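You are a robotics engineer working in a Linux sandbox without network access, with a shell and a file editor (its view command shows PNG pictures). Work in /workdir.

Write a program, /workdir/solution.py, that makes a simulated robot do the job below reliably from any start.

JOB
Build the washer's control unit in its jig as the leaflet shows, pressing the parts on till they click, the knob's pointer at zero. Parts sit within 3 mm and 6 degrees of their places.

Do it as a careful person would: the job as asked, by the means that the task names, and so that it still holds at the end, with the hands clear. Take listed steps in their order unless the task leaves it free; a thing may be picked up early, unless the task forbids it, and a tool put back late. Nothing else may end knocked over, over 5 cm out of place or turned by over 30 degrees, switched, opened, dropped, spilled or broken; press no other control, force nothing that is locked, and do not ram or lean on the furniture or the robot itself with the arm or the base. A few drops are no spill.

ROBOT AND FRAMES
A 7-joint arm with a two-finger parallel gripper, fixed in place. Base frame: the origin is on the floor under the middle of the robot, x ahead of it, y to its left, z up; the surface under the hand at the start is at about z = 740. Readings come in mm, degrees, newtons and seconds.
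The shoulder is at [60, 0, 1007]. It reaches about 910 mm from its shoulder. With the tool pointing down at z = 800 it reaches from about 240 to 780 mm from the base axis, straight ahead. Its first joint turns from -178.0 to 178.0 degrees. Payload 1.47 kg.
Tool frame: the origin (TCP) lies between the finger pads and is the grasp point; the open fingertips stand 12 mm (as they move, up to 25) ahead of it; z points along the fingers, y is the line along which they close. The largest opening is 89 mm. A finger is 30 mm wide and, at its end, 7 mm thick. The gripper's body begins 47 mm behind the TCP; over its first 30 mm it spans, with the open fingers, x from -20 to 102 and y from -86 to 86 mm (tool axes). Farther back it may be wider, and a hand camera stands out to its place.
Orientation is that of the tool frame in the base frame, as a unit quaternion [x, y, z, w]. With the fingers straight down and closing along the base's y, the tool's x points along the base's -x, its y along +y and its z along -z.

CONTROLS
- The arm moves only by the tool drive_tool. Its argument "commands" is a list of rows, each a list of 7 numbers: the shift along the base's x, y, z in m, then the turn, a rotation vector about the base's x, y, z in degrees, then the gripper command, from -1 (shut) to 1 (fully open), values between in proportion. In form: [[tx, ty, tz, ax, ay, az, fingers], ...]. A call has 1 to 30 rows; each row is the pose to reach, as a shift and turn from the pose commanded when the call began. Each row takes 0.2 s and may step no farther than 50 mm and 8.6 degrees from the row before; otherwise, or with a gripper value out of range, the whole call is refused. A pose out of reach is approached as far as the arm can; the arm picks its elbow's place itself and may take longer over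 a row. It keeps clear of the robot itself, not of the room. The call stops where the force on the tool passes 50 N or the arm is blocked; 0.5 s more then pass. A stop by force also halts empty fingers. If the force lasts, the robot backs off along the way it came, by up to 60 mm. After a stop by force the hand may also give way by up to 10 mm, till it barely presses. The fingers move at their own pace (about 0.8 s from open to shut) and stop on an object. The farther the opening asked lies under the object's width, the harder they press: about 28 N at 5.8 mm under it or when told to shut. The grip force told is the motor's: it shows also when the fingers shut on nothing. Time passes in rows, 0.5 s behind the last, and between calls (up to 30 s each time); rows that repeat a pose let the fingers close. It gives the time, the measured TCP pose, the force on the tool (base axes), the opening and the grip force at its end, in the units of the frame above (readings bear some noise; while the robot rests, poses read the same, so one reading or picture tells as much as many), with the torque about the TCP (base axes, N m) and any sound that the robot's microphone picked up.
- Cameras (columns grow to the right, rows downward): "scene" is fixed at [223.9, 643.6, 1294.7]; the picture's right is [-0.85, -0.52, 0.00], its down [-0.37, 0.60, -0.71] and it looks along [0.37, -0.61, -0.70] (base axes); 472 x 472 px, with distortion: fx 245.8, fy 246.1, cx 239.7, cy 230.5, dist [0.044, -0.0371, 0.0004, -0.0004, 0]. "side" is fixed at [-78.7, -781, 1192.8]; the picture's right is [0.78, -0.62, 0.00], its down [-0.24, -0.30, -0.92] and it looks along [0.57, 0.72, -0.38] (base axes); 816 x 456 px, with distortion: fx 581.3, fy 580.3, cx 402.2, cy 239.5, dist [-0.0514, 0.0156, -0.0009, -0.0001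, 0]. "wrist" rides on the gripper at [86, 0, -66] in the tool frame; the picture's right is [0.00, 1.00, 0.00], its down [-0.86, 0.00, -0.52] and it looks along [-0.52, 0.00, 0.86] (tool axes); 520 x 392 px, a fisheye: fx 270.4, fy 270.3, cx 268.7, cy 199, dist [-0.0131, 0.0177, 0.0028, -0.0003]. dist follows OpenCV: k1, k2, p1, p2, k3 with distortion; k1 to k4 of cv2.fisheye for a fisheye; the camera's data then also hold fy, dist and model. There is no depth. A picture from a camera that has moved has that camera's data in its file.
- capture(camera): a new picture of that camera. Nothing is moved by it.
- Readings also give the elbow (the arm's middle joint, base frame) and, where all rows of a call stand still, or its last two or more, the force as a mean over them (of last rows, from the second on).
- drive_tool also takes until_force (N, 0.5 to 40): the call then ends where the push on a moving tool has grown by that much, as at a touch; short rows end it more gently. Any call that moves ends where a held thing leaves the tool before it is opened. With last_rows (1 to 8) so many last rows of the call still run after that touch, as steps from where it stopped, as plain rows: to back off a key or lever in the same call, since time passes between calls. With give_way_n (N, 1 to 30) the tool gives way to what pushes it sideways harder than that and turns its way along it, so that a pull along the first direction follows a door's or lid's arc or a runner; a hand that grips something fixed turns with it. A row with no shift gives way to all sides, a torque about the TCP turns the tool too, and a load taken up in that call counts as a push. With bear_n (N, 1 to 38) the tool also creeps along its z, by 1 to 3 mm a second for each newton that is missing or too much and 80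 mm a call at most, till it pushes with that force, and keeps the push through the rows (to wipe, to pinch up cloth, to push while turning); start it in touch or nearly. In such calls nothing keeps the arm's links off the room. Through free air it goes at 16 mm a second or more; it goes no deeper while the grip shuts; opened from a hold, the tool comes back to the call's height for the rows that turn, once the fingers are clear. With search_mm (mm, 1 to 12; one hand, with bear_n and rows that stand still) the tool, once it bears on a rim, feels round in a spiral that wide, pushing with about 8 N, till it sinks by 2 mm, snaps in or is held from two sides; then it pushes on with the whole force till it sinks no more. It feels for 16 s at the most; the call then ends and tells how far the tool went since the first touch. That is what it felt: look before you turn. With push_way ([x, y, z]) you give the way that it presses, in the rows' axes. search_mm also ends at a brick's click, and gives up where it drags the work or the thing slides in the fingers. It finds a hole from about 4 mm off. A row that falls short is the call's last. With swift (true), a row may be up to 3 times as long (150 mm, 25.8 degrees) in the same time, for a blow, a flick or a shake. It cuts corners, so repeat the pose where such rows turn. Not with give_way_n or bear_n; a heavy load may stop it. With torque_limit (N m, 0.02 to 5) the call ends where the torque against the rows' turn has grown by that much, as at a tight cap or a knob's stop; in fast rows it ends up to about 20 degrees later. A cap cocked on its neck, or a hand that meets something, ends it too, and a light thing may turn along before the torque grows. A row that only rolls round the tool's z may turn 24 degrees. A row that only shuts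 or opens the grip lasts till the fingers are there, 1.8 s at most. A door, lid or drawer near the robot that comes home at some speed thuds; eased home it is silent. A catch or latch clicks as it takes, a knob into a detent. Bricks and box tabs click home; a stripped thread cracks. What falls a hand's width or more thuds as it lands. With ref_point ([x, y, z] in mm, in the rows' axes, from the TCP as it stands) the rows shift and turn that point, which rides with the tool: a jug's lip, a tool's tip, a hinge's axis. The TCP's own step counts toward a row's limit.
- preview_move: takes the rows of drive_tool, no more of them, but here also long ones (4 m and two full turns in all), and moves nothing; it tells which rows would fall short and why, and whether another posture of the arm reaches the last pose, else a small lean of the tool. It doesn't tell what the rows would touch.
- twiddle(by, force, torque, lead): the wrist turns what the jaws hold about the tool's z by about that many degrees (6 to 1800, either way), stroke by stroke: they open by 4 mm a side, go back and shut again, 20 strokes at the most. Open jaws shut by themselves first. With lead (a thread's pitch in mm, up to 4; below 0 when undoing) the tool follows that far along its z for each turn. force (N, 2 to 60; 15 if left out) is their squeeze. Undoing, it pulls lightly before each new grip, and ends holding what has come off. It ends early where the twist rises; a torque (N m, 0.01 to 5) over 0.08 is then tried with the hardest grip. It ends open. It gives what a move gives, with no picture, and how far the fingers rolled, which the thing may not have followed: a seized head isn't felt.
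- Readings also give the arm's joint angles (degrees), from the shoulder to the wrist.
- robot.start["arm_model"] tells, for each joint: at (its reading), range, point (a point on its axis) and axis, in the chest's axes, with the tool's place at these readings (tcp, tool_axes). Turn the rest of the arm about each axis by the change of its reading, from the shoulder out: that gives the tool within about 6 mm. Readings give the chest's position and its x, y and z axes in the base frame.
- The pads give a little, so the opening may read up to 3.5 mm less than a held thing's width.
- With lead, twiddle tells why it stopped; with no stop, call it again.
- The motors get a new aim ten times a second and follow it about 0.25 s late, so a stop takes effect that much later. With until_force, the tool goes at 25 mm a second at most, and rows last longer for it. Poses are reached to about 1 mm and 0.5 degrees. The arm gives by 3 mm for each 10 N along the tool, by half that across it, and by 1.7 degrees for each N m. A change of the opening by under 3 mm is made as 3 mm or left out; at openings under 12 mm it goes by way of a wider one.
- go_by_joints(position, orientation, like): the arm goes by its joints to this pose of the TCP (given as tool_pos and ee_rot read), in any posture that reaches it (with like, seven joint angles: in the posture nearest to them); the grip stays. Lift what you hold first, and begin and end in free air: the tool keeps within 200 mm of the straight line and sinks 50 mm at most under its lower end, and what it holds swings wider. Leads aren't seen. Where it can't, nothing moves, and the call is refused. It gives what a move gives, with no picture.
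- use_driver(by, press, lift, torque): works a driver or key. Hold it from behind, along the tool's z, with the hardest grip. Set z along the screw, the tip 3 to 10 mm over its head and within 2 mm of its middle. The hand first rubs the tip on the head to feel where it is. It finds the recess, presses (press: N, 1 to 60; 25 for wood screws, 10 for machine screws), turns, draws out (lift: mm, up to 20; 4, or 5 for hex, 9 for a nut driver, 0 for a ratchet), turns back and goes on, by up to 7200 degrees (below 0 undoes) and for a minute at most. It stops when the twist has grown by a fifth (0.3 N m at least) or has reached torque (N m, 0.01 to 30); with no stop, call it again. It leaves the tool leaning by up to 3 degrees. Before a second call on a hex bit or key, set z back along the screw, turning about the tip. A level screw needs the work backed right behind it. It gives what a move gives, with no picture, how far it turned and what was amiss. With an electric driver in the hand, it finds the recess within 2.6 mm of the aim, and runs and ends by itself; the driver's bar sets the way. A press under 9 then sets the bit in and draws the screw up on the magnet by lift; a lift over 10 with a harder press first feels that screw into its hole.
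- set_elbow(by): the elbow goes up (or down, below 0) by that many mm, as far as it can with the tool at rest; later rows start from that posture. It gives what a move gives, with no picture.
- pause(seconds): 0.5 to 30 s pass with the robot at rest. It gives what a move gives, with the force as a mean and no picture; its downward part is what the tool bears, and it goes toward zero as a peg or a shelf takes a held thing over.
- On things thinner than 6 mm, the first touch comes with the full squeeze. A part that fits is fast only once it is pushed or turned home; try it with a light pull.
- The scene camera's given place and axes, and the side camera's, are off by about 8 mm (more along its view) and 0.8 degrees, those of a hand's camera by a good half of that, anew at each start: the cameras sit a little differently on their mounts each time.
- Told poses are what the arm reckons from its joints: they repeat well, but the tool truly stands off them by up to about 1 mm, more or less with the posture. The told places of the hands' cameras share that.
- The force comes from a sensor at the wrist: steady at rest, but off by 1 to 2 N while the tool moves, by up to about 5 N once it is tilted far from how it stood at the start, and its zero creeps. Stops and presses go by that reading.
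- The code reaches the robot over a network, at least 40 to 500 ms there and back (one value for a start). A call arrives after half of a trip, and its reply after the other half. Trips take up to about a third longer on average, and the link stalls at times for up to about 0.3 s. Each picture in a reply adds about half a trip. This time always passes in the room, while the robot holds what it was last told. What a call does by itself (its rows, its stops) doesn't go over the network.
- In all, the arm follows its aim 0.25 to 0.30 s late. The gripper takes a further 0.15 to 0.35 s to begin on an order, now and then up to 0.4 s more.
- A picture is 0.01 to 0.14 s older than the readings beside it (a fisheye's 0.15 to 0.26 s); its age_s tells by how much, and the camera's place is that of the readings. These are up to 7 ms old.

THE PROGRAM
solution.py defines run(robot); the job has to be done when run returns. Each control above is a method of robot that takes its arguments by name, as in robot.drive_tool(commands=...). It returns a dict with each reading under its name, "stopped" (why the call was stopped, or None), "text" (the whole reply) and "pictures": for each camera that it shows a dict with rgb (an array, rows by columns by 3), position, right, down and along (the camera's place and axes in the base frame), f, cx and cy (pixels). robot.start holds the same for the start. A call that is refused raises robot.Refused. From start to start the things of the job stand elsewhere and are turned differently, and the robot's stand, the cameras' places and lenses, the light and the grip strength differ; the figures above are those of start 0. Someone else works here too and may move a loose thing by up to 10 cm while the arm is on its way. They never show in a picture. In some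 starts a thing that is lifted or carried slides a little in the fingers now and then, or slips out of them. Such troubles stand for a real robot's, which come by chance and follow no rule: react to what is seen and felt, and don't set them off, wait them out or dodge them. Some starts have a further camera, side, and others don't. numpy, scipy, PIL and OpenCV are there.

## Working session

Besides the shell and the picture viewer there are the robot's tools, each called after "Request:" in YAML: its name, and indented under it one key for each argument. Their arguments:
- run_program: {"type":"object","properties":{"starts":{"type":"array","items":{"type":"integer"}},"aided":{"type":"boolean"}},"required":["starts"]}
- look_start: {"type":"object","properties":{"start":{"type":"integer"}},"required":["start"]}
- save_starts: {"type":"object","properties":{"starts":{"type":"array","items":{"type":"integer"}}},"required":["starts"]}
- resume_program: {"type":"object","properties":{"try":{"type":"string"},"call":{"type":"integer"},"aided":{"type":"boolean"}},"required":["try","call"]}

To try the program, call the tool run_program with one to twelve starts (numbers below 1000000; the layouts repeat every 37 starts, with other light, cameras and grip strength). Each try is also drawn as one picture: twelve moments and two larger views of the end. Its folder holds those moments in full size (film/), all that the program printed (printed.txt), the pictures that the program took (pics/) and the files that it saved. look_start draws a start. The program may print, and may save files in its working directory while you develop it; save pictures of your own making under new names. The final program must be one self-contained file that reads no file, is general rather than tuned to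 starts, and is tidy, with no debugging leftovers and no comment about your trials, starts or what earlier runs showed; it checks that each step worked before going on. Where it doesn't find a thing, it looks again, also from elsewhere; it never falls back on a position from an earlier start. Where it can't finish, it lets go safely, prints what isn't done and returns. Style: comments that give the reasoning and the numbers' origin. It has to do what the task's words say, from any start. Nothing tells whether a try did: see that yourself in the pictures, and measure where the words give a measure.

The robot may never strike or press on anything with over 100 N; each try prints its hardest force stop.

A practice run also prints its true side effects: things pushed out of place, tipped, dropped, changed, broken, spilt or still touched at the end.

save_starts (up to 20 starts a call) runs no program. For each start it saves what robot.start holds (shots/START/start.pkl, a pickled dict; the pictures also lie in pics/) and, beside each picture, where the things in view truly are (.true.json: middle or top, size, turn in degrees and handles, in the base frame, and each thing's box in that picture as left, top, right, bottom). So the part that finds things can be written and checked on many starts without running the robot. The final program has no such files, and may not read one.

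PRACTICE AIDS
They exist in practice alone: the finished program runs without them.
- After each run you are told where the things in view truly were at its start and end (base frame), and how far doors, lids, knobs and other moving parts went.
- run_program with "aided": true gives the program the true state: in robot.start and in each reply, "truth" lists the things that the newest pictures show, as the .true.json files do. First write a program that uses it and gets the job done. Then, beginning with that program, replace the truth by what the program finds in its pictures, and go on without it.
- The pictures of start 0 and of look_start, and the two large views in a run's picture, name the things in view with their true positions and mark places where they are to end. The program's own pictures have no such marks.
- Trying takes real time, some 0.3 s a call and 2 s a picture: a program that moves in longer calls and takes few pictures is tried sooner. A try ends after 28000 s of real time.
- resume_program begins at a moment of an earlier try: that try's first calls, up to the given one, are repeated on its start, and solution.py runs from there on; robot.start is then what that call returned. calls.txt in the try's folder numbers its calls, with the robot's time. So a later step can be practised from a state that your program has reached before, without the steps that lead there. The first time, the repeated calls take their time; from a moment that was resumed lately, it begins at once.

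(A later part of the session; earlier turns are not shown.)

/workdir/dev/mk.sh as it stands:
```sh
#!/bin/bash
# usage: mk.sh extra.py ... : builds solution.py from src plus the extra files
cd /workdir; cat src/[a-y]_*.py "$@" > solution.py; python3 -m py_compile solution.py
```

```bash
cd /workdir && sed -n 1180,1560p solution.py
```

```text
        return self.reply['grip_width']

    @property
    def joints(self):
        return np.array(self.reply['joint angles'])

    def note(self, reply):
        self.reply = reply
        for sound in re.findall('snap|pop', ' '.join(re.findall('^heard.*', reply['text'], re.MULTILINE))):
            self.snapped = sound == 'snap'
        if reply['stopped']:
            self.aim = self.tool
        if self.load and (self.opening < self.load - 4 or 'left the tool' in str(reply['stopped'])):
            self.load = None
            raise Dropped
        return not reply['stopped']

    def drive(self, poses, **options):
        """One row for each pose. Tells whether the call ran to its end."""
        rows = [[*((p - self.aim)[:3, 3] / 1000), *turn_of(p[:3, :3] @ self.aim[:3, :3].T), self.fingers]
                for p in poses]
        reply = self.robot.drive_tool(commands=[[float(x) for x in row] for row in rows], **options)
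        self.aim = poses[-1]
        return self.note(reply)

    def follow(self, poses, **options):
        return all(self.drive(poses[k:k + 30], **options) for k in range(0, len(poses), 30))

    def line(self, target, step=25.0, via=(), **options):
        """Straight moves from pose to pose. The last row is repeated, so that the arm is at rest for a picture."""
        poses = []
        for start, end in pairwise([self.aim, *via, target]):
            offset, swing = (end - start)[:3, 3], turn_of(end[:3, :3] @ start[:3, :3].T)
            count = int(max(np.linalg.norm(offset) / step, np.linalg.norm(swing) / 7)) + 1
            poses += [pose(start[:3, 3] + offset * k / count, turn(swing * k / count) @ start[:3, :3])
                      for k in range(1, count + 1)]
        return self.follow(poses + [target], **options)

    def stay(self, rows, **options):
        return self.drive([self.aim] * rows, **options)

    def open_to(self, opening):
        """Sets the opening that the following rows ask for; the command is linear in it."""
        self.fingers = float(np.clip(opening / 44.4 - 1, -1, 1))

    def sink(self, target, start, force):
        """Down onto a pose from start mm over it, till a touch. Tells whether there was one.

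        Friction leaves the joints up to 1 mm short, alike for all of a move in one
        direction. So the miss is read on the way down and taken off the aim.
        """
        above = shift(z=start) @ target
        self.line(above, 5)
        offset, swing = (above - self.tool)[:3, 3] * (1, 1, 0), above[:3, :3] @ self.tool[:3, :3].T
        aim = pose(target[:3, 3] + offset, swing @ target[:3, :3])
        return not self.drive([shift(z=z) @ aim for z in np.arange(start - 3, -5, -3)], until_force=force)

    def relax(self):
        """Takes the load off without a pull or a shove: after a stop, the arm aims at where it truly is."""
        self.drive([self.aim @ shift(z=z) for z in range(1, 9)], until_force=1.5)

    def by_joints(self, joints):
        target = self.kinematics.forward(joints)[0]
        try:
            reply = self.robot.go_by_joints(
                position=target[:3, 3].tolist(), like=joints.tolist(),
                orientation=Rotation.from_matrix(target[:3, :3]).as_quat().tolist())
        except self.robot.Refused:
            # The same way in rows; 3 degrees of all joints together stay under a row's 50 mm.
            postures = np.linspace(self.joints, joints, int(np.abs(joints - self.joints).sum() / 3) + 2)
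            return self.follow([self.kinematics.forward(posture)[0] for posture in postures])
        self.aim = target
        return self.note(reply)

    def look(self):
        reply = self.robot.capture(camera='wrist')
        return View(reply['pictures']['wrist'], self.tool, self.opening, self.mount)


# ---------------------------------------------------------------- planning

def hand_points(opening):
    """Points on the outside of the fingers, the body and the camera, in the tool frame."""
    tip, inner = tip_depth(opening), opening / 2
    half = np.vstack([
        lattice(np.linspace(-15, 15, 5), (inner, inner + 7.5), tip - np.array([0, 8, 16, 28])),
        lattice((-19, 0, 19), (inner + 20, inner + 36), (tip - 42,)),
        lattice((-20, 10, 40, 70, 102), (0, 43, 86), (-47, -77)),
        lattice((-40, 35, 110), (0, 43, 86), (-85, -120)),
        lattice((-45, 45), (0, 55), (-170,))])
    return np.vstack([half, half * (1, -1, 1)])


def fingertips(width):
    """The corners of the fingers' ends as they hold a part, in the tool frame."""
    return lattice((-15, 15), (-width / 2 - 4, width / 2 + 4), (tip_depth(width),))


def swung(thing, tool, swing):
    """A thing as it is after the hand that holds it has turned by the swing, a rotation vector in its own axes."""
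    return Thing(thing.kind, tool @ spin(*swing) @ inverse(tool) @ thing.frame)


@dataclass
class Hold:
    """A place where the fingers can close on a part."""
    point: np.ndarray
    yaw: float
    span: float
    suits_seat: bool
    tips: float = 2.0       # how high over the bench the fingertips stay
    slack: float = 12.0     # how much wider than the span the fingers come
    cost: float = 0.0
    rolls: bool = True      # whether the hand may lean sideways; the pads then tip the part likewise


@dataclass
class Grasp:
    tool: np.ndarray
    width: float
    use: str                # 'seat': straight to its seat; 'flip': to turn it up; 'shift': to lay it elsewhere; 'fish'
    cost: float = 0.0
    slack: float = 12.0
    swing: tuple = (0, 0, 0)    # how the hand turns before it sets a flipped part down

    @property
    def opening(self):
        return self.width + self.slack

    def likeness(self, other):
        """1 if both close along one line, within about 30 degrees; 2 if at the same place, too; else 0."""
        return (abs(self.tool[:3, 1] @ other.tool[:3, 1]) > 0.85) * (1 + (gap(self.tool, other.tool) < 4))


class Planner:
    """Chooses grasps, resting places and routes that the arm reaches and that touch nothing."""

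    TRAVEL = 150.0      # the TCP's height in transit: the fingertips pass 58 mm over the finished unit
    APPROACH = 32.0     # the last stretch to a part goes along the fingers
    # The lean at the grasp and the swing of a flip. The hand's body keeps 20 mm off the bench
    # between leans of -28 and 62 degrees, which makes just a quarter turn.
    FLIPS = ((-28, 90), (62, -90), (-28, 65), (62, -65), (50, -65))

    def __init__(self, kinematics, bench):
        self.kinematics, self.bench = kinematics, bench
        self.foot = Bulk(pose(kinematics.shoulder - 150 * UP), np.array([100, 100, 260]), True)    # the arm's own

    def raised(self, tool):
        return shift(z=max(0.0, self.bench.level + self.TRAVEL - tool[2, 3])) @ tool

    def obstacles(self, but=None):
        return self.bench.furniture() + [thing.bulk for thing in self.bench.things if thing is not but]

    def arm_clearance(self, joints, obstacles):
        """How far the forearm and wrist, taken as 55 mm thick all round, are from the bench and obstacles."""
        _, points, _ = self.kinematics.forward(joints)
        points = np.vstack([np.linspace(points[3], points[5], 7), np.linspace(points[5], points[6], 3)])
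        return min(clearance(points, obstacles), points[:, 2].min() - self.bench.level) - 55

    def room(self, tool, opening, obstacles):
        """The hand's clearance on its way in to a pose; zero if the arm can't work there."""
        own = hand_points(opening)
        points = apply(tool, np.vstack([own - (0, 0, back) for back in (0, 16, self.APPROACH)]))
        room = clearance(points, obstacles + [self.foot])
        if room < 0.5 or apply(tool, own[own[:, 2] < -30])[:, 2].min() < self.bench.level + 8:
            return 0.0
        joints = self.kinematics.solve(tool)
        if joints is None or self.kinematics.solve(self.hover(tool)) is None:
            return 0.0
        return room if self.arm_clearance(joints, obstacles) >= 10 else 0.0

    def hover(self, tool, long=False):
        """Where the last look at a part is taken. The camera stands back, if it can, to see a long one's near end."""
        back = self.raised(tool @ shift(35, 0, -110))
        if long and tool[2, 2] < -0.99 and self.kinematics.solve(back) is not None:
            return back
        return self.raised(tool @ shift(z=-110))

    def set_down(self, tool, width, height):
        """The tool moved up or down till the lowest corner of the fingers is so high over the bench."""
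        return shift(z=self.bench.level + height - apply(tool, fingertips(width))[:, 2].min()) @ tool

    def holds(self, thing):
        """Where the fingers can close on a thing."""
        kind, frame = thing.kind, thing.frame
        x, length, width, height = kind.body
        middle = apply(frame, (x, 0, height / 2))
        if kind.round and abs(frame[2, 2]) > 0.9:
            # The knob's pointer is measured best when it points at the camera.
            return [Hold(middle, yaw_of(frame) + turned, width, kind is not KNOB or turned == 90, rolls=False)
                    for turned in range(0, 360, 15)]
        if kind.long and not thing.upright:     # 15 mm down its faces, short of the fascia's rims and pegs
            span = height if kind is FASCIA else kind.size[2]
            tips = thing.points[:, 2].max() - self.bench.level - 15
            return [Hold(apply(frame, span / 2 * UP), yaw_of(frame) + turned, span, False, tips, rolls=False)
                    for turned in (0, 180)]
        if kind.long:
            usual = [Hold(middle, yaw_of(frame) + turned, width, True, kind.tips) for turned in (0, 180)]
            return usual + self.spare_holds(thing)
        # The selector can't be taken by foot and shaft.
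        spans = (length, width) if kind is SELECTOR else (length, width, height)
        return [Hold(middle, heading(frame[:3, axis]) + turned, span, axis == 1 or kind is SELECTOR,
                     rolls=not kind.round)
                for axis, span in enumerate(spans) for turned in (-90, 90) if abs(frame[2, axis]) < 0.5]

    @staticmethod
    def spare_holds(thing):
        """Holds on a long part for when a neighbour, or the end of the reach, rules out the usual one."""
        kind, yaw = thing.kind, yaw_of(thing.frame)
        if kind is BOARD:       # by the other two faces of its transformer
            point = apply(thing.frame, (kind.body[0], 0, 0))
            return [Hold(point, yaw + turned, kind.body[1], False, 7, cost=60, rolls=False) for turned in (-90, 90)]
        # Each place is x, y, span, tips and slack. The farther from the middle, the more the weight twists the pads.
        places = [(x, 0, kind.body[2], kind.tips, 12) for x in (-76, -38, 38, 76)]
        if kind is HOUSING:     # by one wall, between the ribs
            places += [(x, 26.7 * side, 5.9, 4.5, 12) for x in (-76, 0, 76) for side in (-1, 1)]
        else:                   # by a rail of the fascia, with one finger in its window
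            places += [(0, 19 * side, 21, 8, 7) for side in (-1, 1)]
        return [Hold(apply(thing.frame, (x, y, 0)), yaw + turned, span, False, tips, slack, 0.7 * abs(x) + 40 * bool(y))
                for x, y, span, tips, slack in places for turned in (0, 180)]

    def grasps(self, thing):
        """The ways of taking a thing that bring it on: to its seat, or nearer to upright."""
        for hold in self.holds(thing):
            if thing.kind.long and not thing.upright:
                # On its side it stands a lean of 19 degrees at most; let go at 40, it falls onto its foot.
                tool = self.set_down(hand(hold.point, hold.yaw), hold.span, hold.tips)
                roll = -40 * np.sign(thing.frame[:3, 2] @ tool[:3, 1])
                yield Grasp(tool, hold.span, 'flip', 100, swing=(roll, 0, 0))
            elif not thing.upright:
                yield from self.flips(thing, hold.yaw, hold.span)
            elif hold.suits_seat:
                yield Grasp(self.set_down(hand(hold.point, hold.yaw), hold.span, thing.kind.tips), hold.span, 'seat')

    def shifts(self, thing):
        """The ways of taking a thing only to lay it elsewhere: leaning to reach it, or off-centre to clear another."""
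        top = 2 * (thing.middle[2] - self.bench.level)
        stances = list(product((-20, -10, 0, 10, 20, 28, 36, 44, 52), (0, -8, 8, -16, 16, -24, 24), (0,)))
        stances += product((0, 10), (0,), (-10, 10))
        for hold, (lean, side, aside) in product(self.holds(thing), stances):
            # A sideways lean lifts one fingertip; it still has to reach well down the part.
            lifted = hold.tips + (hold.span + 4) * np.sin(np.radians(abs(side)))
            if side and (not hold.rolls or lifted > top - (6 if hold.slack == 12 else 0)):
                continue
            tool = hand(hold.point, hold.yaw, lean) @ spin(x=side)
            # Leaning, the pad's lower corner is brought to the part, rather than its middle.
            touch = apply(tool, (aside or np.clip(-lean / 2, -10, 10), 0, tip_depth(hold.span) - 4))
            tool = self.set_down(shift(*(hold.point - touch)[:2]) @ tool, hold.span, hold.tips)
            cost = 200 + hold.cost + abs(lean) + 2 * abs(side) + 2 * abs(aside)
            yield Grasp(tool, hold.span, 'shift', cost, min(hold.slack, 8) if aside else hold.slack)

    def flips(self, thing, yaw, span):
        """Grasps from which a swing about the line of the fingers turns a part's top upward by one face.

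        The fingers have to clear the bench both before and after, so their end cuts across the
        part's corner. That leaves too little of the smallest parts: these are swung by 65 degrees
        only, and tip onto the new face when they are let go.
        """
        _, length, width, height = thing.kind.body
        if thing.kind.round:
            length = width = 0      # the pads touch it along a line
        skin = apply(thing.frame, lattice(*(np.linspace(-0.4, 0.4, 5) * size for size in (length, width)),
                                          np.linspace(0.1, 0.9, 5) * height))
        body = thing.points[thing.kind.points[:, 2] < height + 1]
        new_base, new_height = np.ptp(body[:, 2]), np.ptp(body @ direction(yaw))
        tipping = np.degrees(np.arctan2(new_base, new_height))
        if new_height > 40 and not thing.kind.round:
            return
        moves = lattice(np.arange(-20, 21), (0,), np.arange(-32, 8))
        for lean, swing in self.FLIPS:
            tool = hand(thing.middle, yaw, lean)
            after = swung(thing, tool, (0, swing, 0))
            if after.frame[2, 2] < thing.frame[2, 2] + 0.5 or 90 - abs(swing) > 0.65 * tipping:
                continue
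            corners = fingertips(span) + moves[:, None]
            clear = ((apply(tool, corners)[..., 2].min(1) > self.bench.level + 2)
                     & (apply(tool @ spin(y=swing), corners)[..., 2].min(1) > after.points[:, 2].min() + 2))
            on_pad = apply(inverse(tool), skin) - moves[:, None]
            covered = ((np.abs(on_pad[..., 0]) < 14.5) & (on_pad[..., 2] < tip_depth(span) - 0.5)).mean(1) * clear
            best = (covered - 0.002 * np.linalg.norm(moves - (0, 0, 7), axis=1)).argmax()
            if covered[best] > 0.1:
                cost = 100 + 60 * max(0.0, 0.6 - covered[best]) + 25 * (abs(swing) < 90)
                yield Grasp(tool @ pose(moves[best]), span, 'flip', cost, swing=(0, swing, 0))

    def fishing(self, kind, footprint, yaws, lowest, solids):
        """Grasps of a part that lies on the solids and is known by its footprint; narrow and deep ones cost least."""
        middle, grasps = footprint.mean(0), []
        for yaw, aside, tight in product(yaws, (0, -6, 6, -11, 11), (False, True)):
            across = (footprint - middle) @ direction(yaw + 90)
            place = flat(*middle, yaw) @ shift(aside, (across.min() + across.max()) / 2)
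            # The footprint includes the part's shadow; in a tight corner, the fingers go by the part's own size.
            span, slack = (min(np.ptp(across), max(kind.size)), 7) if tight else (np.ptp(across), 10)
            # The fingers are 7 mm thick, keep 1.5 mm clear, and close in by up to 10 mm on a blurred outline.
            closing = np.linspace(max(0, span / 2 - 10), (span + slack) / 2 + 8.5, 12)
            swept = apply(place, lattice(range(-16, 17, 2), np.r_[closing, -closing], (0,)))
            tips = max([lowest] + [solid.top_over(swept) + 1 for solid in solids]) - self.bench.level
            tool = self.set_down(hand(place[:3, 3], yaw), span, tips)
            if span < 75 and self.room(tool, span + slack, self.bench.furniture(jig=False)):
                # What has dropped onto a socket or peg can't turn, and jams in a grip that is not square to the unit.
                skew = abs(wrap(yaw - yaw_of(self.bench.jig), 90)) > 1
                cost = tips + 0.2 * (np.ptp(across) + abs(aside)) + 4 * skew + 3 * tight
                grasps.append(Grasp(tool, span, 'fish', cost, slack))
        return grasps

    def plan(self, thing, joints, failed=()):
        """The best grasp and, unless it serves for the seat, where to set the thing down. None if there is none."""
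        obstacles = self.obstacles(but=thing)
        # Where a grasp has failed, something unseen may be in the way. So the fingers rather
        # come another way, and after three failures they lay the thing elsewhere first.
        for way in (self.grasps, self.shifts) if len(failed) < 3 else (self.shifts, self.grasps):
            rated, grasps = [], list(way(thing))
            for grasp in grasps:
                grasp.cost += 20 * sum(map(grasp.likeness, failed))
            for grasp in sorted(grasps, key=lambda grasp: grasp.cost):
                if len(rated) > 3 and grasp.cost >= min(cost for cost, _ in rated):
                    break
                room = self.room(grasp.tool, grasp.opening, obstacles)
                if room:
                    roll = self.kinematics.solve(grasp.tool)[6]
                    # Room beyond 8 mm is of no use; of equal grasps, the one that turns the wrist least wins.
                    turning = abs(roll) + abs(roll - joints[6])
                    rated.append((grasp.cost + 6 * max(0.0, 8 - room) + turning / 30, grasp))
            # The search for a place takes seconds where there is none, so few grasps get one.
            for _, grasp in sorted(rated, key=itemgetter(0))[:4]:
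                place = None if grasp.use == 'seat' else self.resting_place(thing, grasp)
                if grasp.use == 'seat' or place is not None:
                    return grasp, place
        return None

    def free_spots(self, near, obstacles):
        """Free spots of the mat, well off its edge; those near a point and in the middle of the reach come first."""
        kinematics, bench = self.kinematics, self.bench
        spots = [kinematics.at_polar(radius, bearing, bench.level)
                 for radius in range(360, 661, 30) for bearing in range(-90, 121, 4)]
        spots.sort(key=lambda spot: np.linalg.norm(spot - near) + abs(kinematics.radius(spot) - 520))
        return (spot for spot in spots if bench.on_mat(spot, 60) and clearance(spot[None] + 8 * UP, obstacles) > 40)

    def resting_place(self, thing, grasp):
        """A free spot within easy reach where the grasp can leave the thing and the next can take it.

        Returns the thing's frame as it is let go and as it then lies, or None.
        """
        kinematics, bench = self.kinematics, self.bench
        held, obstacles = inverse(grasp.tool) @ thing.frame, self.obstacles(but=thing)
        released = swung(thing, grasp.tool, grasp.swing).grounded()
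        settled = swung(thing, grasp.tool, 90 * np.sign(grasp.swing)).grounded()
        facing, own = heading((released @ inverse(held))[:3, 1]) - 90, Thing(thing.kind, settled).bulk.points()
        places = (flat(*spot, kinematics.bearing(spot) - facing + turned)
                  for spot in self.free_spots(thing.middle, obstacles)
                  for turned in (0, 30, -30, 60, -60, 90, -90, 180))
        free = (place for place in places
                if bench.on_mat(apply(place, own), 30).all() and clearance(apply(place, own), obstacles) > 28)
        for place in islice(free, 400):
            later = self.grasps(Thing(thing.kind, place @ settled))
            if (self.room(place @ released @ inverse(held), grasp.opening, obstacles) > 8
                    and any(self.room(then.tool, then.opening, obstacles) > 3 for then in later)):
                return place @ released, place @ settled
        return None

    def low_way(self, joints, start, end, points):
        """Poses on the joints' direct way from one to the other, as low as the points (tool frame) allow; or None.

        40 mm over the bench, they pass over every loose part, wherever it may lie by now.
        """
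        posture = self.kinematics.solve(end)
        if posture is None:
            return None
        postures = np.linspace(joints, posture, 4 * int(np.abs(posture - joints).max() / 6) + 5)
        way = [start, *(self.kinematics.forward(between)[0] for between in postures[1:-1]), end]
        depth = max(-(points @ tool[2, :3]).min() for tool in way)
        for height in range(40, 101, 15):
            way = [shift(z=self.bench.level + height + depth - tool[2, 3]) @ tool for tool in way]
            if clearance(np.vstack([apply(tool, points) for tool in way]), self.bench.furniture() + [self.foot]) > 15:
                return way[::4]
        return None

    def route(self, start, end, points):
        """Postures from one to the other, such that the points (tool frame) clear the furniture.

        The arm may go directly, draw in before or after it swings round, or both.
        """
```

```bash
cd /workdir && sed -n 1560,1880p solution.py
```

```text
        """
        furniture, level = self.bench.furniture() + [self.foot], self.bench.level
        tucked = self.kinematics.solve(hand(self.kinematics.at_polar(430, 0, level + self.TRAVEL + 30), 0))

        def facing(posture, other):
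            return np.r_[other[0], posture[1:6], other[6]]

        routes = []
        for stops in ([], [facing(end, start)], [facing(start, end)], [facing(tucked, start), facing(tucked, end)]):
            stops = [start, *stops, end]
            postures = np.vstack([np.linspace(a, b, int(np.abs(b - a).max() / 6) + 2) for a, b in pairwise(stops)])
            swept = np.vstack([apply(self.kinematics.forward(posture)[0], points) for posture in postures])
            routes.append((min(clearance(swept, furniture), swept[:, 2].min() - level - 30), stops))
            if routes[-1][0] > 25:
                break
        stops = max(routes, key=lambda route: route[0])[1]
        # go_by_joints keeps within 200 mm of the straight line, which holds for swings of up to 70 degrees.
        return [posture for a, b in pairwise(stops)
                for posture in np.linspace(a, b, int(abs(b[0] - a[0]) / 70) + 2)[1:]]


# ---------------------------------------------------------------- the job

class Stuck(Exception):
    """The job can't go on."""


class Builder:
    RANGE = 960     # how far round the shoulder the bench is mapped: the arm's 910 mm, and half a small part's spot
    SURE = 0.38     # a right fit has a support of 0.5 or more, a misplaced one of under 0.3

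    def __init__(self, robot):
        self.arm = Arm(robot)
        self.kinematics = self.arm.kinematics
        self.bench = Bench(level=740.0)     # the task's rough figure, till the fingers have felt it
        self.planner = Planner(self.kinematics, self.bench)
        self.unit = {}      # the jig and the long parts in it, by kind
        self.held = None    # the part in the fingers, with its frame in the tool's
        self.grasp = None
        self.origin = None  # where that part was picked up
        self.sank = False   # whether it went all the way down onto its seat
        self.last_views = []    # of the unit, after the last step
        self.tumbled = set()    # the kinds of which a part may have fallen over

    # ------------------------------------------------------------ moving and looking

    def rise(self):
        above = self.planner.raised(self.arm.aim)
        if above[2, 3] > self.arm.aim[2, 3] + 1:
            self.arm.line(above, 40)

    def travel(self, target):
        """Straight up, across to over the target, and straight down. Tells whether it got there."""
        arm, planner = self.arm, self.planner
        points = hand_points(arm.opening)[::3]
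        if self.held:
            points = np.vstack([points, self.held.bulk.points()[::5]])
            # A small part is carried low: the higher it falls from, the farther it bounces and rolls.
            way = not self.held.kind.long and planner.low_way(arm.joints, arm.aim, target, points)
            if way:
                return arm.line(target, via=way)
        self.rise()
        posture = self.kinematics.solve(planner.raised(target))
        if posture is None:
            return False
        return all(arm.by_joints(stop) for stop in planner.route(arm.joints, posture, points)) and arm.line(target, 40)

    def look(self):
        return self.bench.balance(self.arm.look())

    def overlook(self, radius, bearing, lean):
        """A picture from 330 mm over the bench, as a list of one; empty if the arm can't get there."""
        eye = self.kinematics.at_polar(radius, bearing, self.bench.level + 330)
        self.arm.open_to(89)
        return [self.arm.look()] if self.travel(hand(eye, bearing, lean) @ pose(-self.arm.mount[:3, 3])) else []

    def sweep(self, offset):
        """Pictures of all that the arm reaches, in a near and a far ring."""
        return [view for radius, lean, bearings in ((400, 14, range(-50, 91, 35)), (530, 43, range(95, -56, -30)))
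                for bearing in bearings for view in self.overlook(radius, bearing + offset, lean)]

    def view_along(self, frame):
        """Pictures from over both ends of something as long as the jig, or those that the arm can take."""
        arm, views = self.arm, {}
        arm.open_to(89)
        for yaw in sorted((yaw_of(frame), yaw_of(frame) + 180), key=lambda yaw: -direction(yaw) @ arm.aim[:3, 0]):
            if self.travel(hand((*frame[:2, 3], self.bench.level + 165), yaw) @ shift(35)):
                views[yaw] = self.look()
        return [views[yaw] for yaw in sorted(views)]

    def take_stock(self, views):
        """Finds the loose parts in a sweep's pictures."""
        bench = self.bench
        bench.things = [thing for thing in bench.things if not thing.kind.long]
        # Each long part is blanked once found, so that one grey strip is not taken for another.
        for kind in (FASCIA, BOARD, HOUSING):
            if kind not in self.unit:
                plan = Plan(views, self.kinematics.shoulder, self.RANGE, bench.level + 8, bench.large())
                thing = bench.find_long(kind, plan, views)
                bench.things += [thing] if thing else []
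        for view in views:
            bench.update(view)

    def survey(self):
        bench, shoulder = self.bench, self.kinematics.shoulder
        for offset in (0, 17, -17):
            views = self.sweep(offset)
            bench.learn_mat(views)
            views = [bench.balance(view) for view in views]
            plan = Plan(views, shoulder, self.RANGE, bench.level + 8)
            jig, bench.leaflet = bench.find_long(JIG, plan, views), bench.find_leaflet(plan, views)
            if jig and self.calibrate(jig.frame):
                break
        else:
            raise Stuck('the jig was not found')
        for view in views:
            view.remount(self.arm.mount)
        plan = Plan(views, shoulder, self.RANGE, bench.level)
        bench.edge, bench.leaflet = plan.outline(), bench.find_leaflet(plan, views)
        self.take_stock(views)
        self.last_views = self.view_along(bench.jig)

    def calibrate(self, jig):
        """Feels the jig's height, and finds how the camera sits from pictures of the jig."""
        arm, bench = self.arm, self.bench
        yaw, views = yaw_of(jig), []
        # Opposite sides tell the mount's shift from the jig's, two heights tell its turn, and the lean its height.
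        stances = (-30, 150, 0, 0), (-90, 70, 0, 0), (0, 150, 90, 25), (90, 70, 180, 0), (30, 150, 180, 0)
        for x, height, turned, lean in stances:
            if self.travel(hand(apply(jig, (x, 0, 8)), yaw + turned, lean) @ shift(z=-height)):
                views.append(self.look())
        arm.open_to(18)
        plate = hand(apply(jig, (0, 0, 8 + tip_depth(18))), yaw + 180)
        arm.line(shift(z=15) @ plate, 40)
        touched = not arm.line(shift(z=-15) @ plate, 3, until_force=3)
        level = arm.tool[2, 3] - tip_depth(arm.opening) - 8
        arm.line(shift(z=30) @ plate)
        if not touched:
            return False
        bench.level = jig[2, 3] = level
        mount, frame, support = fit_mount(views, JIG.shape, jig)
        if support < 0.6:       # the jig's plain, sharp edges give 0.7 or more
            return False
        # Only now is its label sure to be seen where it is looked for.
        ends = [Thing(JIG, frame @ spin(z=turned)) for turned in (0, 180)]
        thing = max(ends, key=lambda end: bench.marked(end, views, 2))
        arm.mount, bench.jig, self.unit = mount, thing.frame, {JIG: thing}
        return True

    # ------------------------------------------------------------ picking up

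    def known(self, kind):
        return [thing for thing in self.bench.things if thing.kind is kind and thing.belief]

    def find(self, kind):
        """A loose part of this kind that can be taken, the surest and nearest; if none is known, it is searched for."""
        for offset in (17, -17, 0):
            if not self.known(kind):
                # What is known helps to tell apart two that touch; but it may be mistaken, so only the first time.
                self.bench.things = self.bench.things if offset > 0 else []
                self.take_stock([self.bench.balance(view) for view in self.sweep(offset)])
        if not self.known(kind):
            raise Stuck(f'no {kind.name} was found')
        things = sorted(self.known(kind), key=lambda thing: gap(thing.frame, self.bench.jig) - 600 * thing.belief)
        return next((thing for thing in things if self.planner.plan(thing, self.arm.joints)), things[0])

    def view_round(self, point):
        """Two pictures of the surroundings of a place, a near and a far one."""
        views = []
        for beyond in (-70, 70):
            radius = self.kinematics.radius(point) + beyond
            eye = np.clip(radius - 60, 400, 530)
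            # The fingers take up the lower part of the picture, so the place is put 14 degrees
            # above the camera's axis, which itself lies 31 degrees under the fingers' line.
            lean = np.clip(np.degrees(np.arctan2(radius - eye, 330)) + 17, 10, 55)
            views += [self.bench.balance(view) for view in self.overlook(eye, self.kinematics.bearing(point), lean)]
        return views

    def look_round(self, kind, point):
        """Looks for a part round the place where it was lost from sight."""
        bench, views = self.bench, self.view_round(point)
        if views and kind.long:
            thing = bench.find_long(kind, Plan(views, point, 320, bench.level + 8, bench.large()), views)
            bench.things += [thing] if thing else []
        for view in views:
            bench.update(view)

    def look_again(self, thing, others):
        """The part as a new picture shows it, or None if it is not there."""
        bench, kind, view = self.bench, thing.kind, self.look()
        thing.distance = np.inf
        bench.update(view, others)
        if thing in bench.things:
            # It makes no spot of its own if it is long, or joins a neighbour in the picture.
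            turning = 2.5 if kind.long else 12 if kind.period or not thing.upright else 0
            thing.frame, support = fit(view, kind.shape, thing.frame, (6, 6, 0, 0, 0, turning),
                                       turn(kind.long * yaw_of(thing.frame) * UP))
            if kind.long and thing.upright:
                support *= bench.marked(thing, [view], 2) ** 0.5
            thing.belief, thing.distance = support * (support > self.SURE), np.linalg.norm(thing.middle - view.eye)
            if kind.long and not thing.belief:
                bench.things.remove(thing)
        seen = min(self.known(kind), key=lambda other: gap(other.frame, thing.frame), default=None)
        if seen and gap(seen.frame, thing.frame) < 130 and seen.distance < 350:
            if kind is RING and seen.frame[:3, 2] @ thing.frame[:3, 2] < -0.5:      # a picture doesn't tell its top
                seen.frame = seen.overturned()
            return seen
        self.look_round(kind, thing.middle)
        return None

    def examine(self, thing):
        """Close pictures of a part from three sides; in one from afar, a part that has fallen over may seem upright."""
        self.arm.open_to(89)
        views = []
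        for turned in (-120, 0, 120):
            # With the TCP 55 mm over the bench, the camera looks down at about 50 degrees and sees top and
            # side alike. Where the hand has no room for that, it stands back along the line of sight.
            near = hand((*thing.middle[:2], self.bench.level + 55), self.kinematics.bearing(thing.middle) + turned)
            stances = [near @ shift(0.75 * back, 0, -back) for back in (0, 30, 60, 95)]
            stances = [tool for tool in stances if self.planner.room(tool, 89, self.planner.obstacles()) > 8]
            if stances and self.travel(stances[0]):
                views.append(self.look())
        return views

    def make_room(self, thing):
        """Lays aside a part that lies so near another that it may keep the fingers from it, if there is one."""
        near = [other for other in self.bench.things
                if other is not thing and other.belief and other.bulk.distances(thing.middle) < 35]
        for other in sorted(near, key=lambda other: other.bulk.distances(thing.middle)):
            if self.planner.plan(other, self.arm.joints):
                self.fetch(other.kind, other)
                self.put_back()
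                return

    def fetch(self, kind, thing=None):
        """Takes a part as its seat needs it, first standing it up or bringing it nearer if need be."""
        arm, planner = self.arm, self.planner
        others, failed, retaken, hopeless = [], [], False, 0
        for attempt in range(20):
            if thing is None:
                thing, others = self.find(kind), []
            if not thing.upright and kind is not SELECTOR:      # which is delivered lying
                self.tumbled.add(kind)
            if kind in self.tumbled and not kind.long and not others:
                others = self.examine(thing)
                thing = self.look_again(thing, others[:-1]) if others else thing
                if thing is None:
                    continue
            plan = planner.plan(thing, arm.joints, failed)
            if plan is None:
                hopeless += 1
                if hopeless > 5:
                    raise Stuck(f"the fingers can't get at the {kind.name}")
                self.make_room(thing)
                self.bench.things = [other for other in self.bench.things if other is not thing]
                self.look_round(kind, thing.middle)
                thing = None
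                continue
            arm.open_to(plan[0].opening)
            hover = planner.hover(plan[0].tool, kind.long)
            thing = self.look_again(thing, others) if self.travel(hover) else None
            plan = thing and planner.plan(thing, arm.joints, failed)
            if not plan:
                continue
            grasp, place = plan
            # The picture should be fresh when the fingers go down. If it calls for a grasp a long
            # way off, another is taken from there; but only once, as two grasps may be equally good.
            step = inverse(hover) @ planner.hover(grasp.tool, kind.long)
            if np.linalg.norm(step[:3, 3]) > 45 or np.linalg.norm(turn_of(step)) > 35:
                retaken = not retaken
                if retaken or not self.travel(hover @ step):
                    continue
            others, retaken = [], False
            # The pads give by up to 3.5 mm, but mostly by under 1. A part's height and width differ
            # by 1.5 mm or more, so the opening tells whether one that has fallen really stands upright.
            wary = kind in self.tumbled and not kind.long and attempt < 8
            if not self.grip(thing, grasp, 4.5 if place else 1.3 if wary else 3.5):
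                failed.append(grasp)
            elif place:
                thing, failed = self.lay_down(*place), []
            else:
                self.origin = self.carried().frame
                return
        raise Stuck(f'the {kind.name} could not be picked up')

    def grip(self, thing, grasp, tolerance=4.5):
        """Goes down to a part and shuts on it. Tells whether it holds it, as wide as planned within the tolerance."""
        arm, fishing = self.arm, grasp.use == 'fish'
        arm.open_to(grasp.opening)
        before = grasp.tool @ shift(z=-self.planner.APPROACH)
        arm.line(before, 35)
        touched = not arm.line(grasp.tool, 5, until_force=5)
        # A touch near the end is the fingertips on what the part lies on; an earlier one, on a part.
        if np.linalg.norm((grasp.tool - arm.tool)[:3, 3]) > (2.5 if touched and not fishing else 6):
            arm.line(before)
            return False
        if touched:
            arm.line(shift(z=0.7) @ arm.tool)
        arm.open_to(0)
        arm.stay(1)
        # The pads centre and square the part; along them, it stays where it was.
        along = (inverse(arm.tool) @ grasp.tool)[:3, 3] * (1, 0, 1)
        self.held, self.grasp = Thing(thing.kind, shift(*along) @ inverse(grasp.tool) @ thing.frame), grasp
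        if fishing:
            good = arm.opening > min(thing.kind.size) - 2
        else:
            # The fingers would also shut on a long part that has been moved along itself.
            good = abs(arm.opening - grasp.width) < tolerance and (
                not thing.kind.long or self.fit_held(self.look())[1] > self.SURE)
        if not good:
            self.let_go(max(arm.opening + 6, grasp.opening))
            return False
        # What is fished up askew may settle in the fingers, and get narrower.
        arm.load = min(arm.opening, *thing.kind.size) if fishing else arm.opening
        self.bench.things = [other for other in self.bench.things if other is not thing]
        return True

    def lay_down(self, released, settled):
        """Sets the held part down on the bench, by touch. Returns it as a loose thing."""
        arm, thing = self.arm, Thing(self.held.kind, settled)
        tool = released @ inverse(self.held.frame)
```

```bash
cd /workdir && sed -n 1880,2180p solution.py
```

```text
        tool = released @ inverse(self.held.frame)
        if self.travel(shift(z=26) @ tool):
            arm.line(shift(z=-4) @ tool, 4, until_force=4)
        self.let_go(self.grasp.opening)
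        self.bench.things.append(thing)
        return thing

    def put_back(self):
        """Lays a part that is held upright back on the bench."""
        thing = self.carried()
        level = Thing(thing.kind, flat(*thing.frame[:3, 3], yaw_of(thing.frame)))
        grasp = Grasp(level.frame @ inverse(self.held.frame), self.grasp.width, 'shift')
        place = self.planner.resting_place(level, grasp) or (self.origin, self.origin)
        return self.lay_down(*place)

    def let_go(self, opening):
        arm = self.arm
        self.held = arm.load = None
        arm.open_to(opening)
        arm.stay(1)
        arm.line(arm.aim @ shift(z=-self.planner.APPROACH), 16)

    # ------------------------------------------------------------ fitting

    def carried(self):
        return self.held and Thing(self.held.kind, self.arm.tool @ self.held.frame)

    def refit_base(self, views, base):
        """Measures a long part in the unit anew: it has a millimetre of play. Tells whether it was seen."""
        things = (*self.unit.values(), self.carried())
        covers = [(thing.shape, thing.frame) for thing in things if thing and thing is not base]
        play = (2.5, 2.5, 0, 0, 0, 0.8)
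        fits = [fit(view, base.shape, base.frame, play, base.frame[:3, :3], covers) for view in views]
        frames = [frame for frame, support in fits if support > self.SURE]
        if frames:
            mean = np.mean(frames, 0)
            base.frame = flat(*mean[:3, 3], yaw_of(mean))
        return bool(frames)

    def fit_held(self, view):
        """The held part's frame in the tool's as the picture shows it, and the support."""
        kind, frame = self.held.kind, view.tool @ self.held.frame
        if kind.long:       # shift, tilt and skew are too many for one search, so they take turns
            plays = (4, 1.5, 6, 0, 0, 0), (6, 0, 10, 0, 7, 0), (2, 1.5, 0, 0, 0, 1), (2, 0, 2, 0, 1.5, 0)
        else:               # on a small part, a slide down the fingers looks like one along them
            plays = [(5, 1, 0, 0, 0, 10 if kind is KNOB else 3 if kind.period else 0)]
        for play in plays:
            frame, support = fit(view, kind.shape, frame, play, view.tool[:3, :3])
        return inverse(view.tool) @ frame, support

    def measure_held(self, view):
        """Takes note of how the part sits in the fingers now. Tells whether it sits well enough to be fitted."""
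        held = self.held
        frame, support = self.fit_held(view)
        change, middle = frame @ inverse(held.frame), apply(held.frame, (held.kind.body[0], 0, 0))
        # Between the pads it can only slide in their plane, and tilt about the line of the fingers.
        slide, tilt = (apply(change, middle) - middle) * (1, 0, 1), turn_of(change)[1]
        slid = np.linalg.norm(slide)
        if support < self.SURE or slid > 2.5 and not held.kind.long:
            return False
        if held.kind.long and max(slid, abs(tilt)) > 1.5:
            held.frame = pose(middle + slide) @ spin(y=tilt) @ pose(-middle) @ held.frame
            return slid < 7 and abs(tilt) < 5
        # Nothing has slid. The picture before the grasp and this one are equally good, to 0.5 mm; so they are averaged.
        rotation = (frame if held.kind is KNOB else held.frame)[:3, :3]     # the pads don't square the knob's pointer
        held.frame = pose(held.frame[:3, 3] + (slide[0] / 2, 0, 0), rotation)
        return True

    def seated(self, seat):
        """The tool's pose with the held part on the seat: fingers across the unit, the camera over its middle."""
        held, kind = self.held.frame, self.held.kind
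        turns = np.arange(0, 360, kind.period) if kind.period else [half - yaw_of(inverse(held)) for half in (0, 180)]
        inward = -np.sign(apply(inverse(self.bench.jig), seat[:3, 3])[0] + 5) * seat[:3, 0]
        return max((seat @ spin(z=turned) @ inverse(held) for turned in turns), key=lambda tool: tool[:3, 0] @ inward)

    def press(self, target):
        """Lowers the held part onto its seat and presses it home. Tells whether it is home."""
        arm, catches = self.arm, self.held.kind not in (HOUSING, BOARD)

        def height():
            return arm.tool[2, 3] - target[2, 3]

        arm.snapped = False
        arm.sink(target, 18, 4)
        # Giving way sideways, the part follows its chamfers. It then rests on its catch,
        # 1.3 mm up, or on the rim of its peg or socket, 5 mm up.
        arm.stay(5, bear_n=14, give_way_n=1)
        if height() > 2.8 and not arm.snapped:
            arm.stay(3, bear_n=14, search_mm=4)
        for force, highest in ((28, 6), (37, 2.8), (37, 2.8)):
            # Over 5 mm aside, it has slid off its peg rather than onto it.
            if catches and not arm.snapped and height() < highest and gap(arm.tool, target) < 5:
                arm.stay(5, bear_n=force, give_way_n=1)
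        arm.relax()
        self.sank = height() < 0 and gap(arm.tool, target) < 3
        return arm.snapped if catches else height() < 2.2

    def bring(self, tool):
        """Carries the held part to a pose over the unit. Tells whether it got there.

        A small one goes round the work rather than along it, and comes in from the side, if there is room.
        """
        across = self.bench.jig[:3, 1]
        beside = pose(100 * np.sign((self.arm.tool - tool)[:3, 3] @ across) * across) @ tool
        if self.held.kind.long or self.planner.room(beside, self.arm.opening, self.planner.obstacles()) < 6:
            return self.travel(tool)
        return self.travel(beside) and self.arm.line(tool)

    def insert(self, base, x, z, fussy):
        """Sets the held part on its seat and presses it home. Tells whether that worked; if not, it is still held."""
        arm, kind = self.arm, self.held.kind
        self.sank = False
        if not self.bring(shift(z=26) @ self.seated(base.frame @ shift(x, 0, z))):
            return False
        for _ in range(2):
            view = self.look()
            if not kind.long:
                self.refit_base([view], base)
            if not self.measure_held(view) and fussy:
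                return False
            target = self.seated(base.frame @ shift(x, 0, z))
            if self.press(target):
                self.let_go(arm.opening + 8)
                return True
            arm.line(shift(z=26) @ target, 8)
        return False

    def inspect(self, kind, base, x, z):
        """Tells whether a part has stayed home since the fingers left it; if so, it counts as part of the unit."""
        views, seat = self.view_along(self.bench.jig), base.frame @ shift(x, 0, z)
        if kind.long:
            self.unit[kind] = Thing(kind, seat)
        seen = {each: self.refit_base(views, self.unit[each])
                for each in ((FASCIA,) if FASCIA in self.unit else (HOUSING, BOARD)) if each in self.unit}
        # Housing and board only lie in their places; the others' catches are heard to snap in, or to pop out again.
        if not (seen[kind] if kind in (HOUSING, BOARD) else self.arm.snapped):
            self.unit.pop(kind, None)
            return False
        if not kind.long:
            base.shape = base.shape.joined(kind.shape, x, z)
        self.last_views = views
        return True

    def zero_knob(self, seat):
        """Checks the knob's pointer, and turns it to zero if it is off by over twice the fit's error of 1.7 degrees."""
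        for _ in range(4):
            view = min(self.last_views, key=lambda view: gap(view.camera, seat))
            frame, support = max((fit(view, KNOB.shape, seat @ spin(z=turned), (2, 2, 0, 0, 0, 12), seat[:3, :3])
                                  for turned in range(0, 360, 20)), key=itemgetter(1))
            off = yaw_of(inverse(seat) @ frame)
            if abs(off) < 3.5 or support < self.SURE:
                return
            height = seat[2, 3] - self.bench.level + KNOB.tips
            tool = self.planner.set_down(hand(seat[:3, 3], yaw_of(seat) + off / 2), KNOB.size[0], height)
            grasp = Grasp(tool, KNOB.size[0], 'seat')
            self.arm.open_to(grasp.opening)
            if self.travel(self.planner.raised(tool)) and self.grip(Thing(KNOB, seat), grasp):
                self.arm.line(tool @ spin(z=off), torque_limit=0.4)     # the tool's z points down
                self.let_go(grasp.opening)
            self.last_views = self.view_along(self.bench.jig)
        print("The knob's pointer is not at zero.")

    # ------------------------------------------------------------ after a slip

    def empty_hand(self, point):
        """Opens the fingers close over the mat: a part that slipped over the point may still be caught between them."""
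        planner, obstacles = self.planner, self.planner.obstacles()
        # The robot may notice the loss only now, and end this move; so it is not one that counts.
        self.arm.line(shift(z=10) @ self.arm.aim)
        for spot in planner.free_spots(point, obstacles):
            tool = planner.set_down(hand(spot, self.kinematics.bearing(spot)), 0, 15)
            # If the part did fall, it most likely lies within 60 mm of the point.
            if gap(tool, pose(point)) > 90 and self.bench.on_mat(spot, 120) and planner.room(tool, 60, obstacles) > 20:
                if self.travel(shift(z=40) @ tool):
                    self.arm.line(tool, 5, until_force=3)
                    self.let_go(60)
                    self.rise()
                    self.bench.update(self.look())
                return

    def recover(self, kind, point):
        """Finds a part that left the fingers over the point, and lays it on the mat if it lies on anything else."""
        self.tumbled.add(kind)
        tried = []
        for _ in range(6):
            thing, grasps = self.stray_long(kind, point) if kind.long else self.stray_small(kind, point)
            if not grasps:
                return
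            # After a failure, the fingers rather close along another line, or take hold elsewhere.
            grasp = min(grasps, key=lambda grasp: grasp.cost + 4 * sum(map(grasp.likeness, tried)))
            point = thing.middle
            tried.append(grasp)
            self.arm.open_to(grasp.opening)
            if self.travel(self.planner.raised(grasp.tool)) and self.grip(thing, grasp):
                # Giving way, the hand centres on the part; pushed sideways, that would lift what it sits on.
                self.arm.stay(4, give_way_n=1)
                self.arm.aim = self.arm.tool
                self.arm.line(shift(z=30) @ self.arm.aim, 5, until_force=8)
                self.put_back()
                return

    def solids(self):
        return [solid for thing in (*self.unit.values(), *self.bench.things) for solid in thing.solids]

    def stray_small(self, kind, point):
        """A stand-in for a small part on the jig, whose pose is unknown, and grasps of it; none if it is not there."""
        self.look_round(kind, point)
        footprint = self.bench.footprint(self.view_along(self.bench.jig), self.last_views, self.solids())
        if footprint is None:
            return None, []
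        middle = footprint.mean(0)
        # A part on the mat right beside the jig casts its shadow on it.
        if any(thing.bulk.distances(middle[None])[0] < 15 for thing in self.known(kind)):
            return None, []
        grasps = self.planner.fishing(kind, footprint, yaw_of(self.bench.jig) + np.arange(0, 360, 15),
                                      max(self.bench.level + 2, middle[2] - 12), self.solids())
        return Thing(kind, pose(middle - 12 * UP)), grasps

    def stray_long(self, kind, point):
        """A long part and grasps of it; none if it lies flat on the mat or stands on its side."""
        bench = self.bench
        views = self.view_along(bench.jig)
        befores = self.last_views if len(views) == len(self.last_views) else []
        views += self.view_round(point)
        frame = bench.cover(kind, views, befores, point)
        views += self.view_along(frame)
        thing = bench.find_askew(kind, [frame], views)
        if thing is None and kind is not BOARD:     # the board is too thin to stand on its side
            place = flat(*frame[:2, 3], bench.level, yaw_of(frame))
            sides = [place @ Thing(kind, spin(x=roll)).grounded() for roll in (-90, 90)]
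            # Pictures from across it tell its top from its foot.
            thing = bench.find_askew(kind, sides, views + self.view_along(place @ spin(z=90)))
        if thing is None:
            return None, []
        lies_flat = thing.points[:, 2].max() < bench.level + kind.points[:, 2].max() + 4
        if lies_flat:
            thing.frame = flat(*thing.frame[:2, 3], bench.level, yaw_of(thing.frame))
        if lies_flat or thing.frame[2, 2] < 0.5:
            bench.things.append(thing)
            return thing, []
        x, _, width, height = kind.body
        foot = apply(thing.frame, lattice((x - 15, x + 15), (-width / 2, width / 2), (0,)))
        yaw = yaw_of(thing.frame)
        grasps = self.planner.fishing(kind, foot + height / 2 * thing.frame[:3, 2], (yaw, yaw + 180),
                                      foot[:, 2].mean() + kind.tips, self.solids())
        # The pads will take out its roll, but not its pitch.
        thing.frame = flat(*thing.frame[:3, 3], yaw) @ spin(y=-np.degrees(np.arcsin(thing.frame[2, 0])))
        return thing, grasps

    # ------------------------------------------------------------ the steps

    def build(self, step):
        kind, onto, x, z = step
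        base, lost = self.unit[onto], None
        for attempt in range(10):
            try:
                if lost:
                    self.recover(lost.kind, lost.middle)
                self.fetch(kind)
                lost = None
                # A part that looks out of place is taken anew; if it keeps looking so, it is tried all the same.
                if not self.insert(base, x, z, fussy=attempt % 3 < 2):
                    thing = self.put_back()
                    # Upside down, the ring slips right over its rim and meets no catch.
                    if kind is RING and kind in self.tumbled and self.sank:
                        thing.frame = thing.overturned()
                    self.tumbled.add(kind)
                    if not self.refit_base(self.view_along(self.bench.jig), base):
                        raise Stuck(f'the {onto.name} has left its place')
                elif self.inspect(kind, base, x, z):
                    if kind is KNOB:
                        self.zero_knob(base.frame @ shift(x, 0, z))
                    return
                else:
                    lost = Thing(kind, base.frame @ shift(x, 0, z))
            except Dropped:
                lost, self.held = self.carried(), None
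                self.empty_hand(lost.middle)
        raise Stuck(f'the {kind.name} did not go home')

    def withdraw(self):
        """Leaves nothing in the hand, and the hand clear of everything."""
        if self.held:
            with suppress(Dropped):
                self.put_back()
        self.rise()


def run(robot):
    builder, done = Builder(robot), 0
    try:
        builder.survey()
        for step in STEPS:
            builder.build(step)
            done += 1
    except Exception as trouble:        # whatever it was, the hand still has to be cleared
        print(f'Stopped: {trouble}. Not fitted:', ', '.join(step[0].name for step in STEPS[done:]))
    with suppress(robot.Refused):
        builder.withdraw()
```

```bash
cd /workdir && cp -r src /tmp/src_v27 && cp solution.py /tmp/solution_v27_tidy.py && dev/mk.sh dev/debug.py && wc -l solution.py
```

```text
2280 solution.py
```

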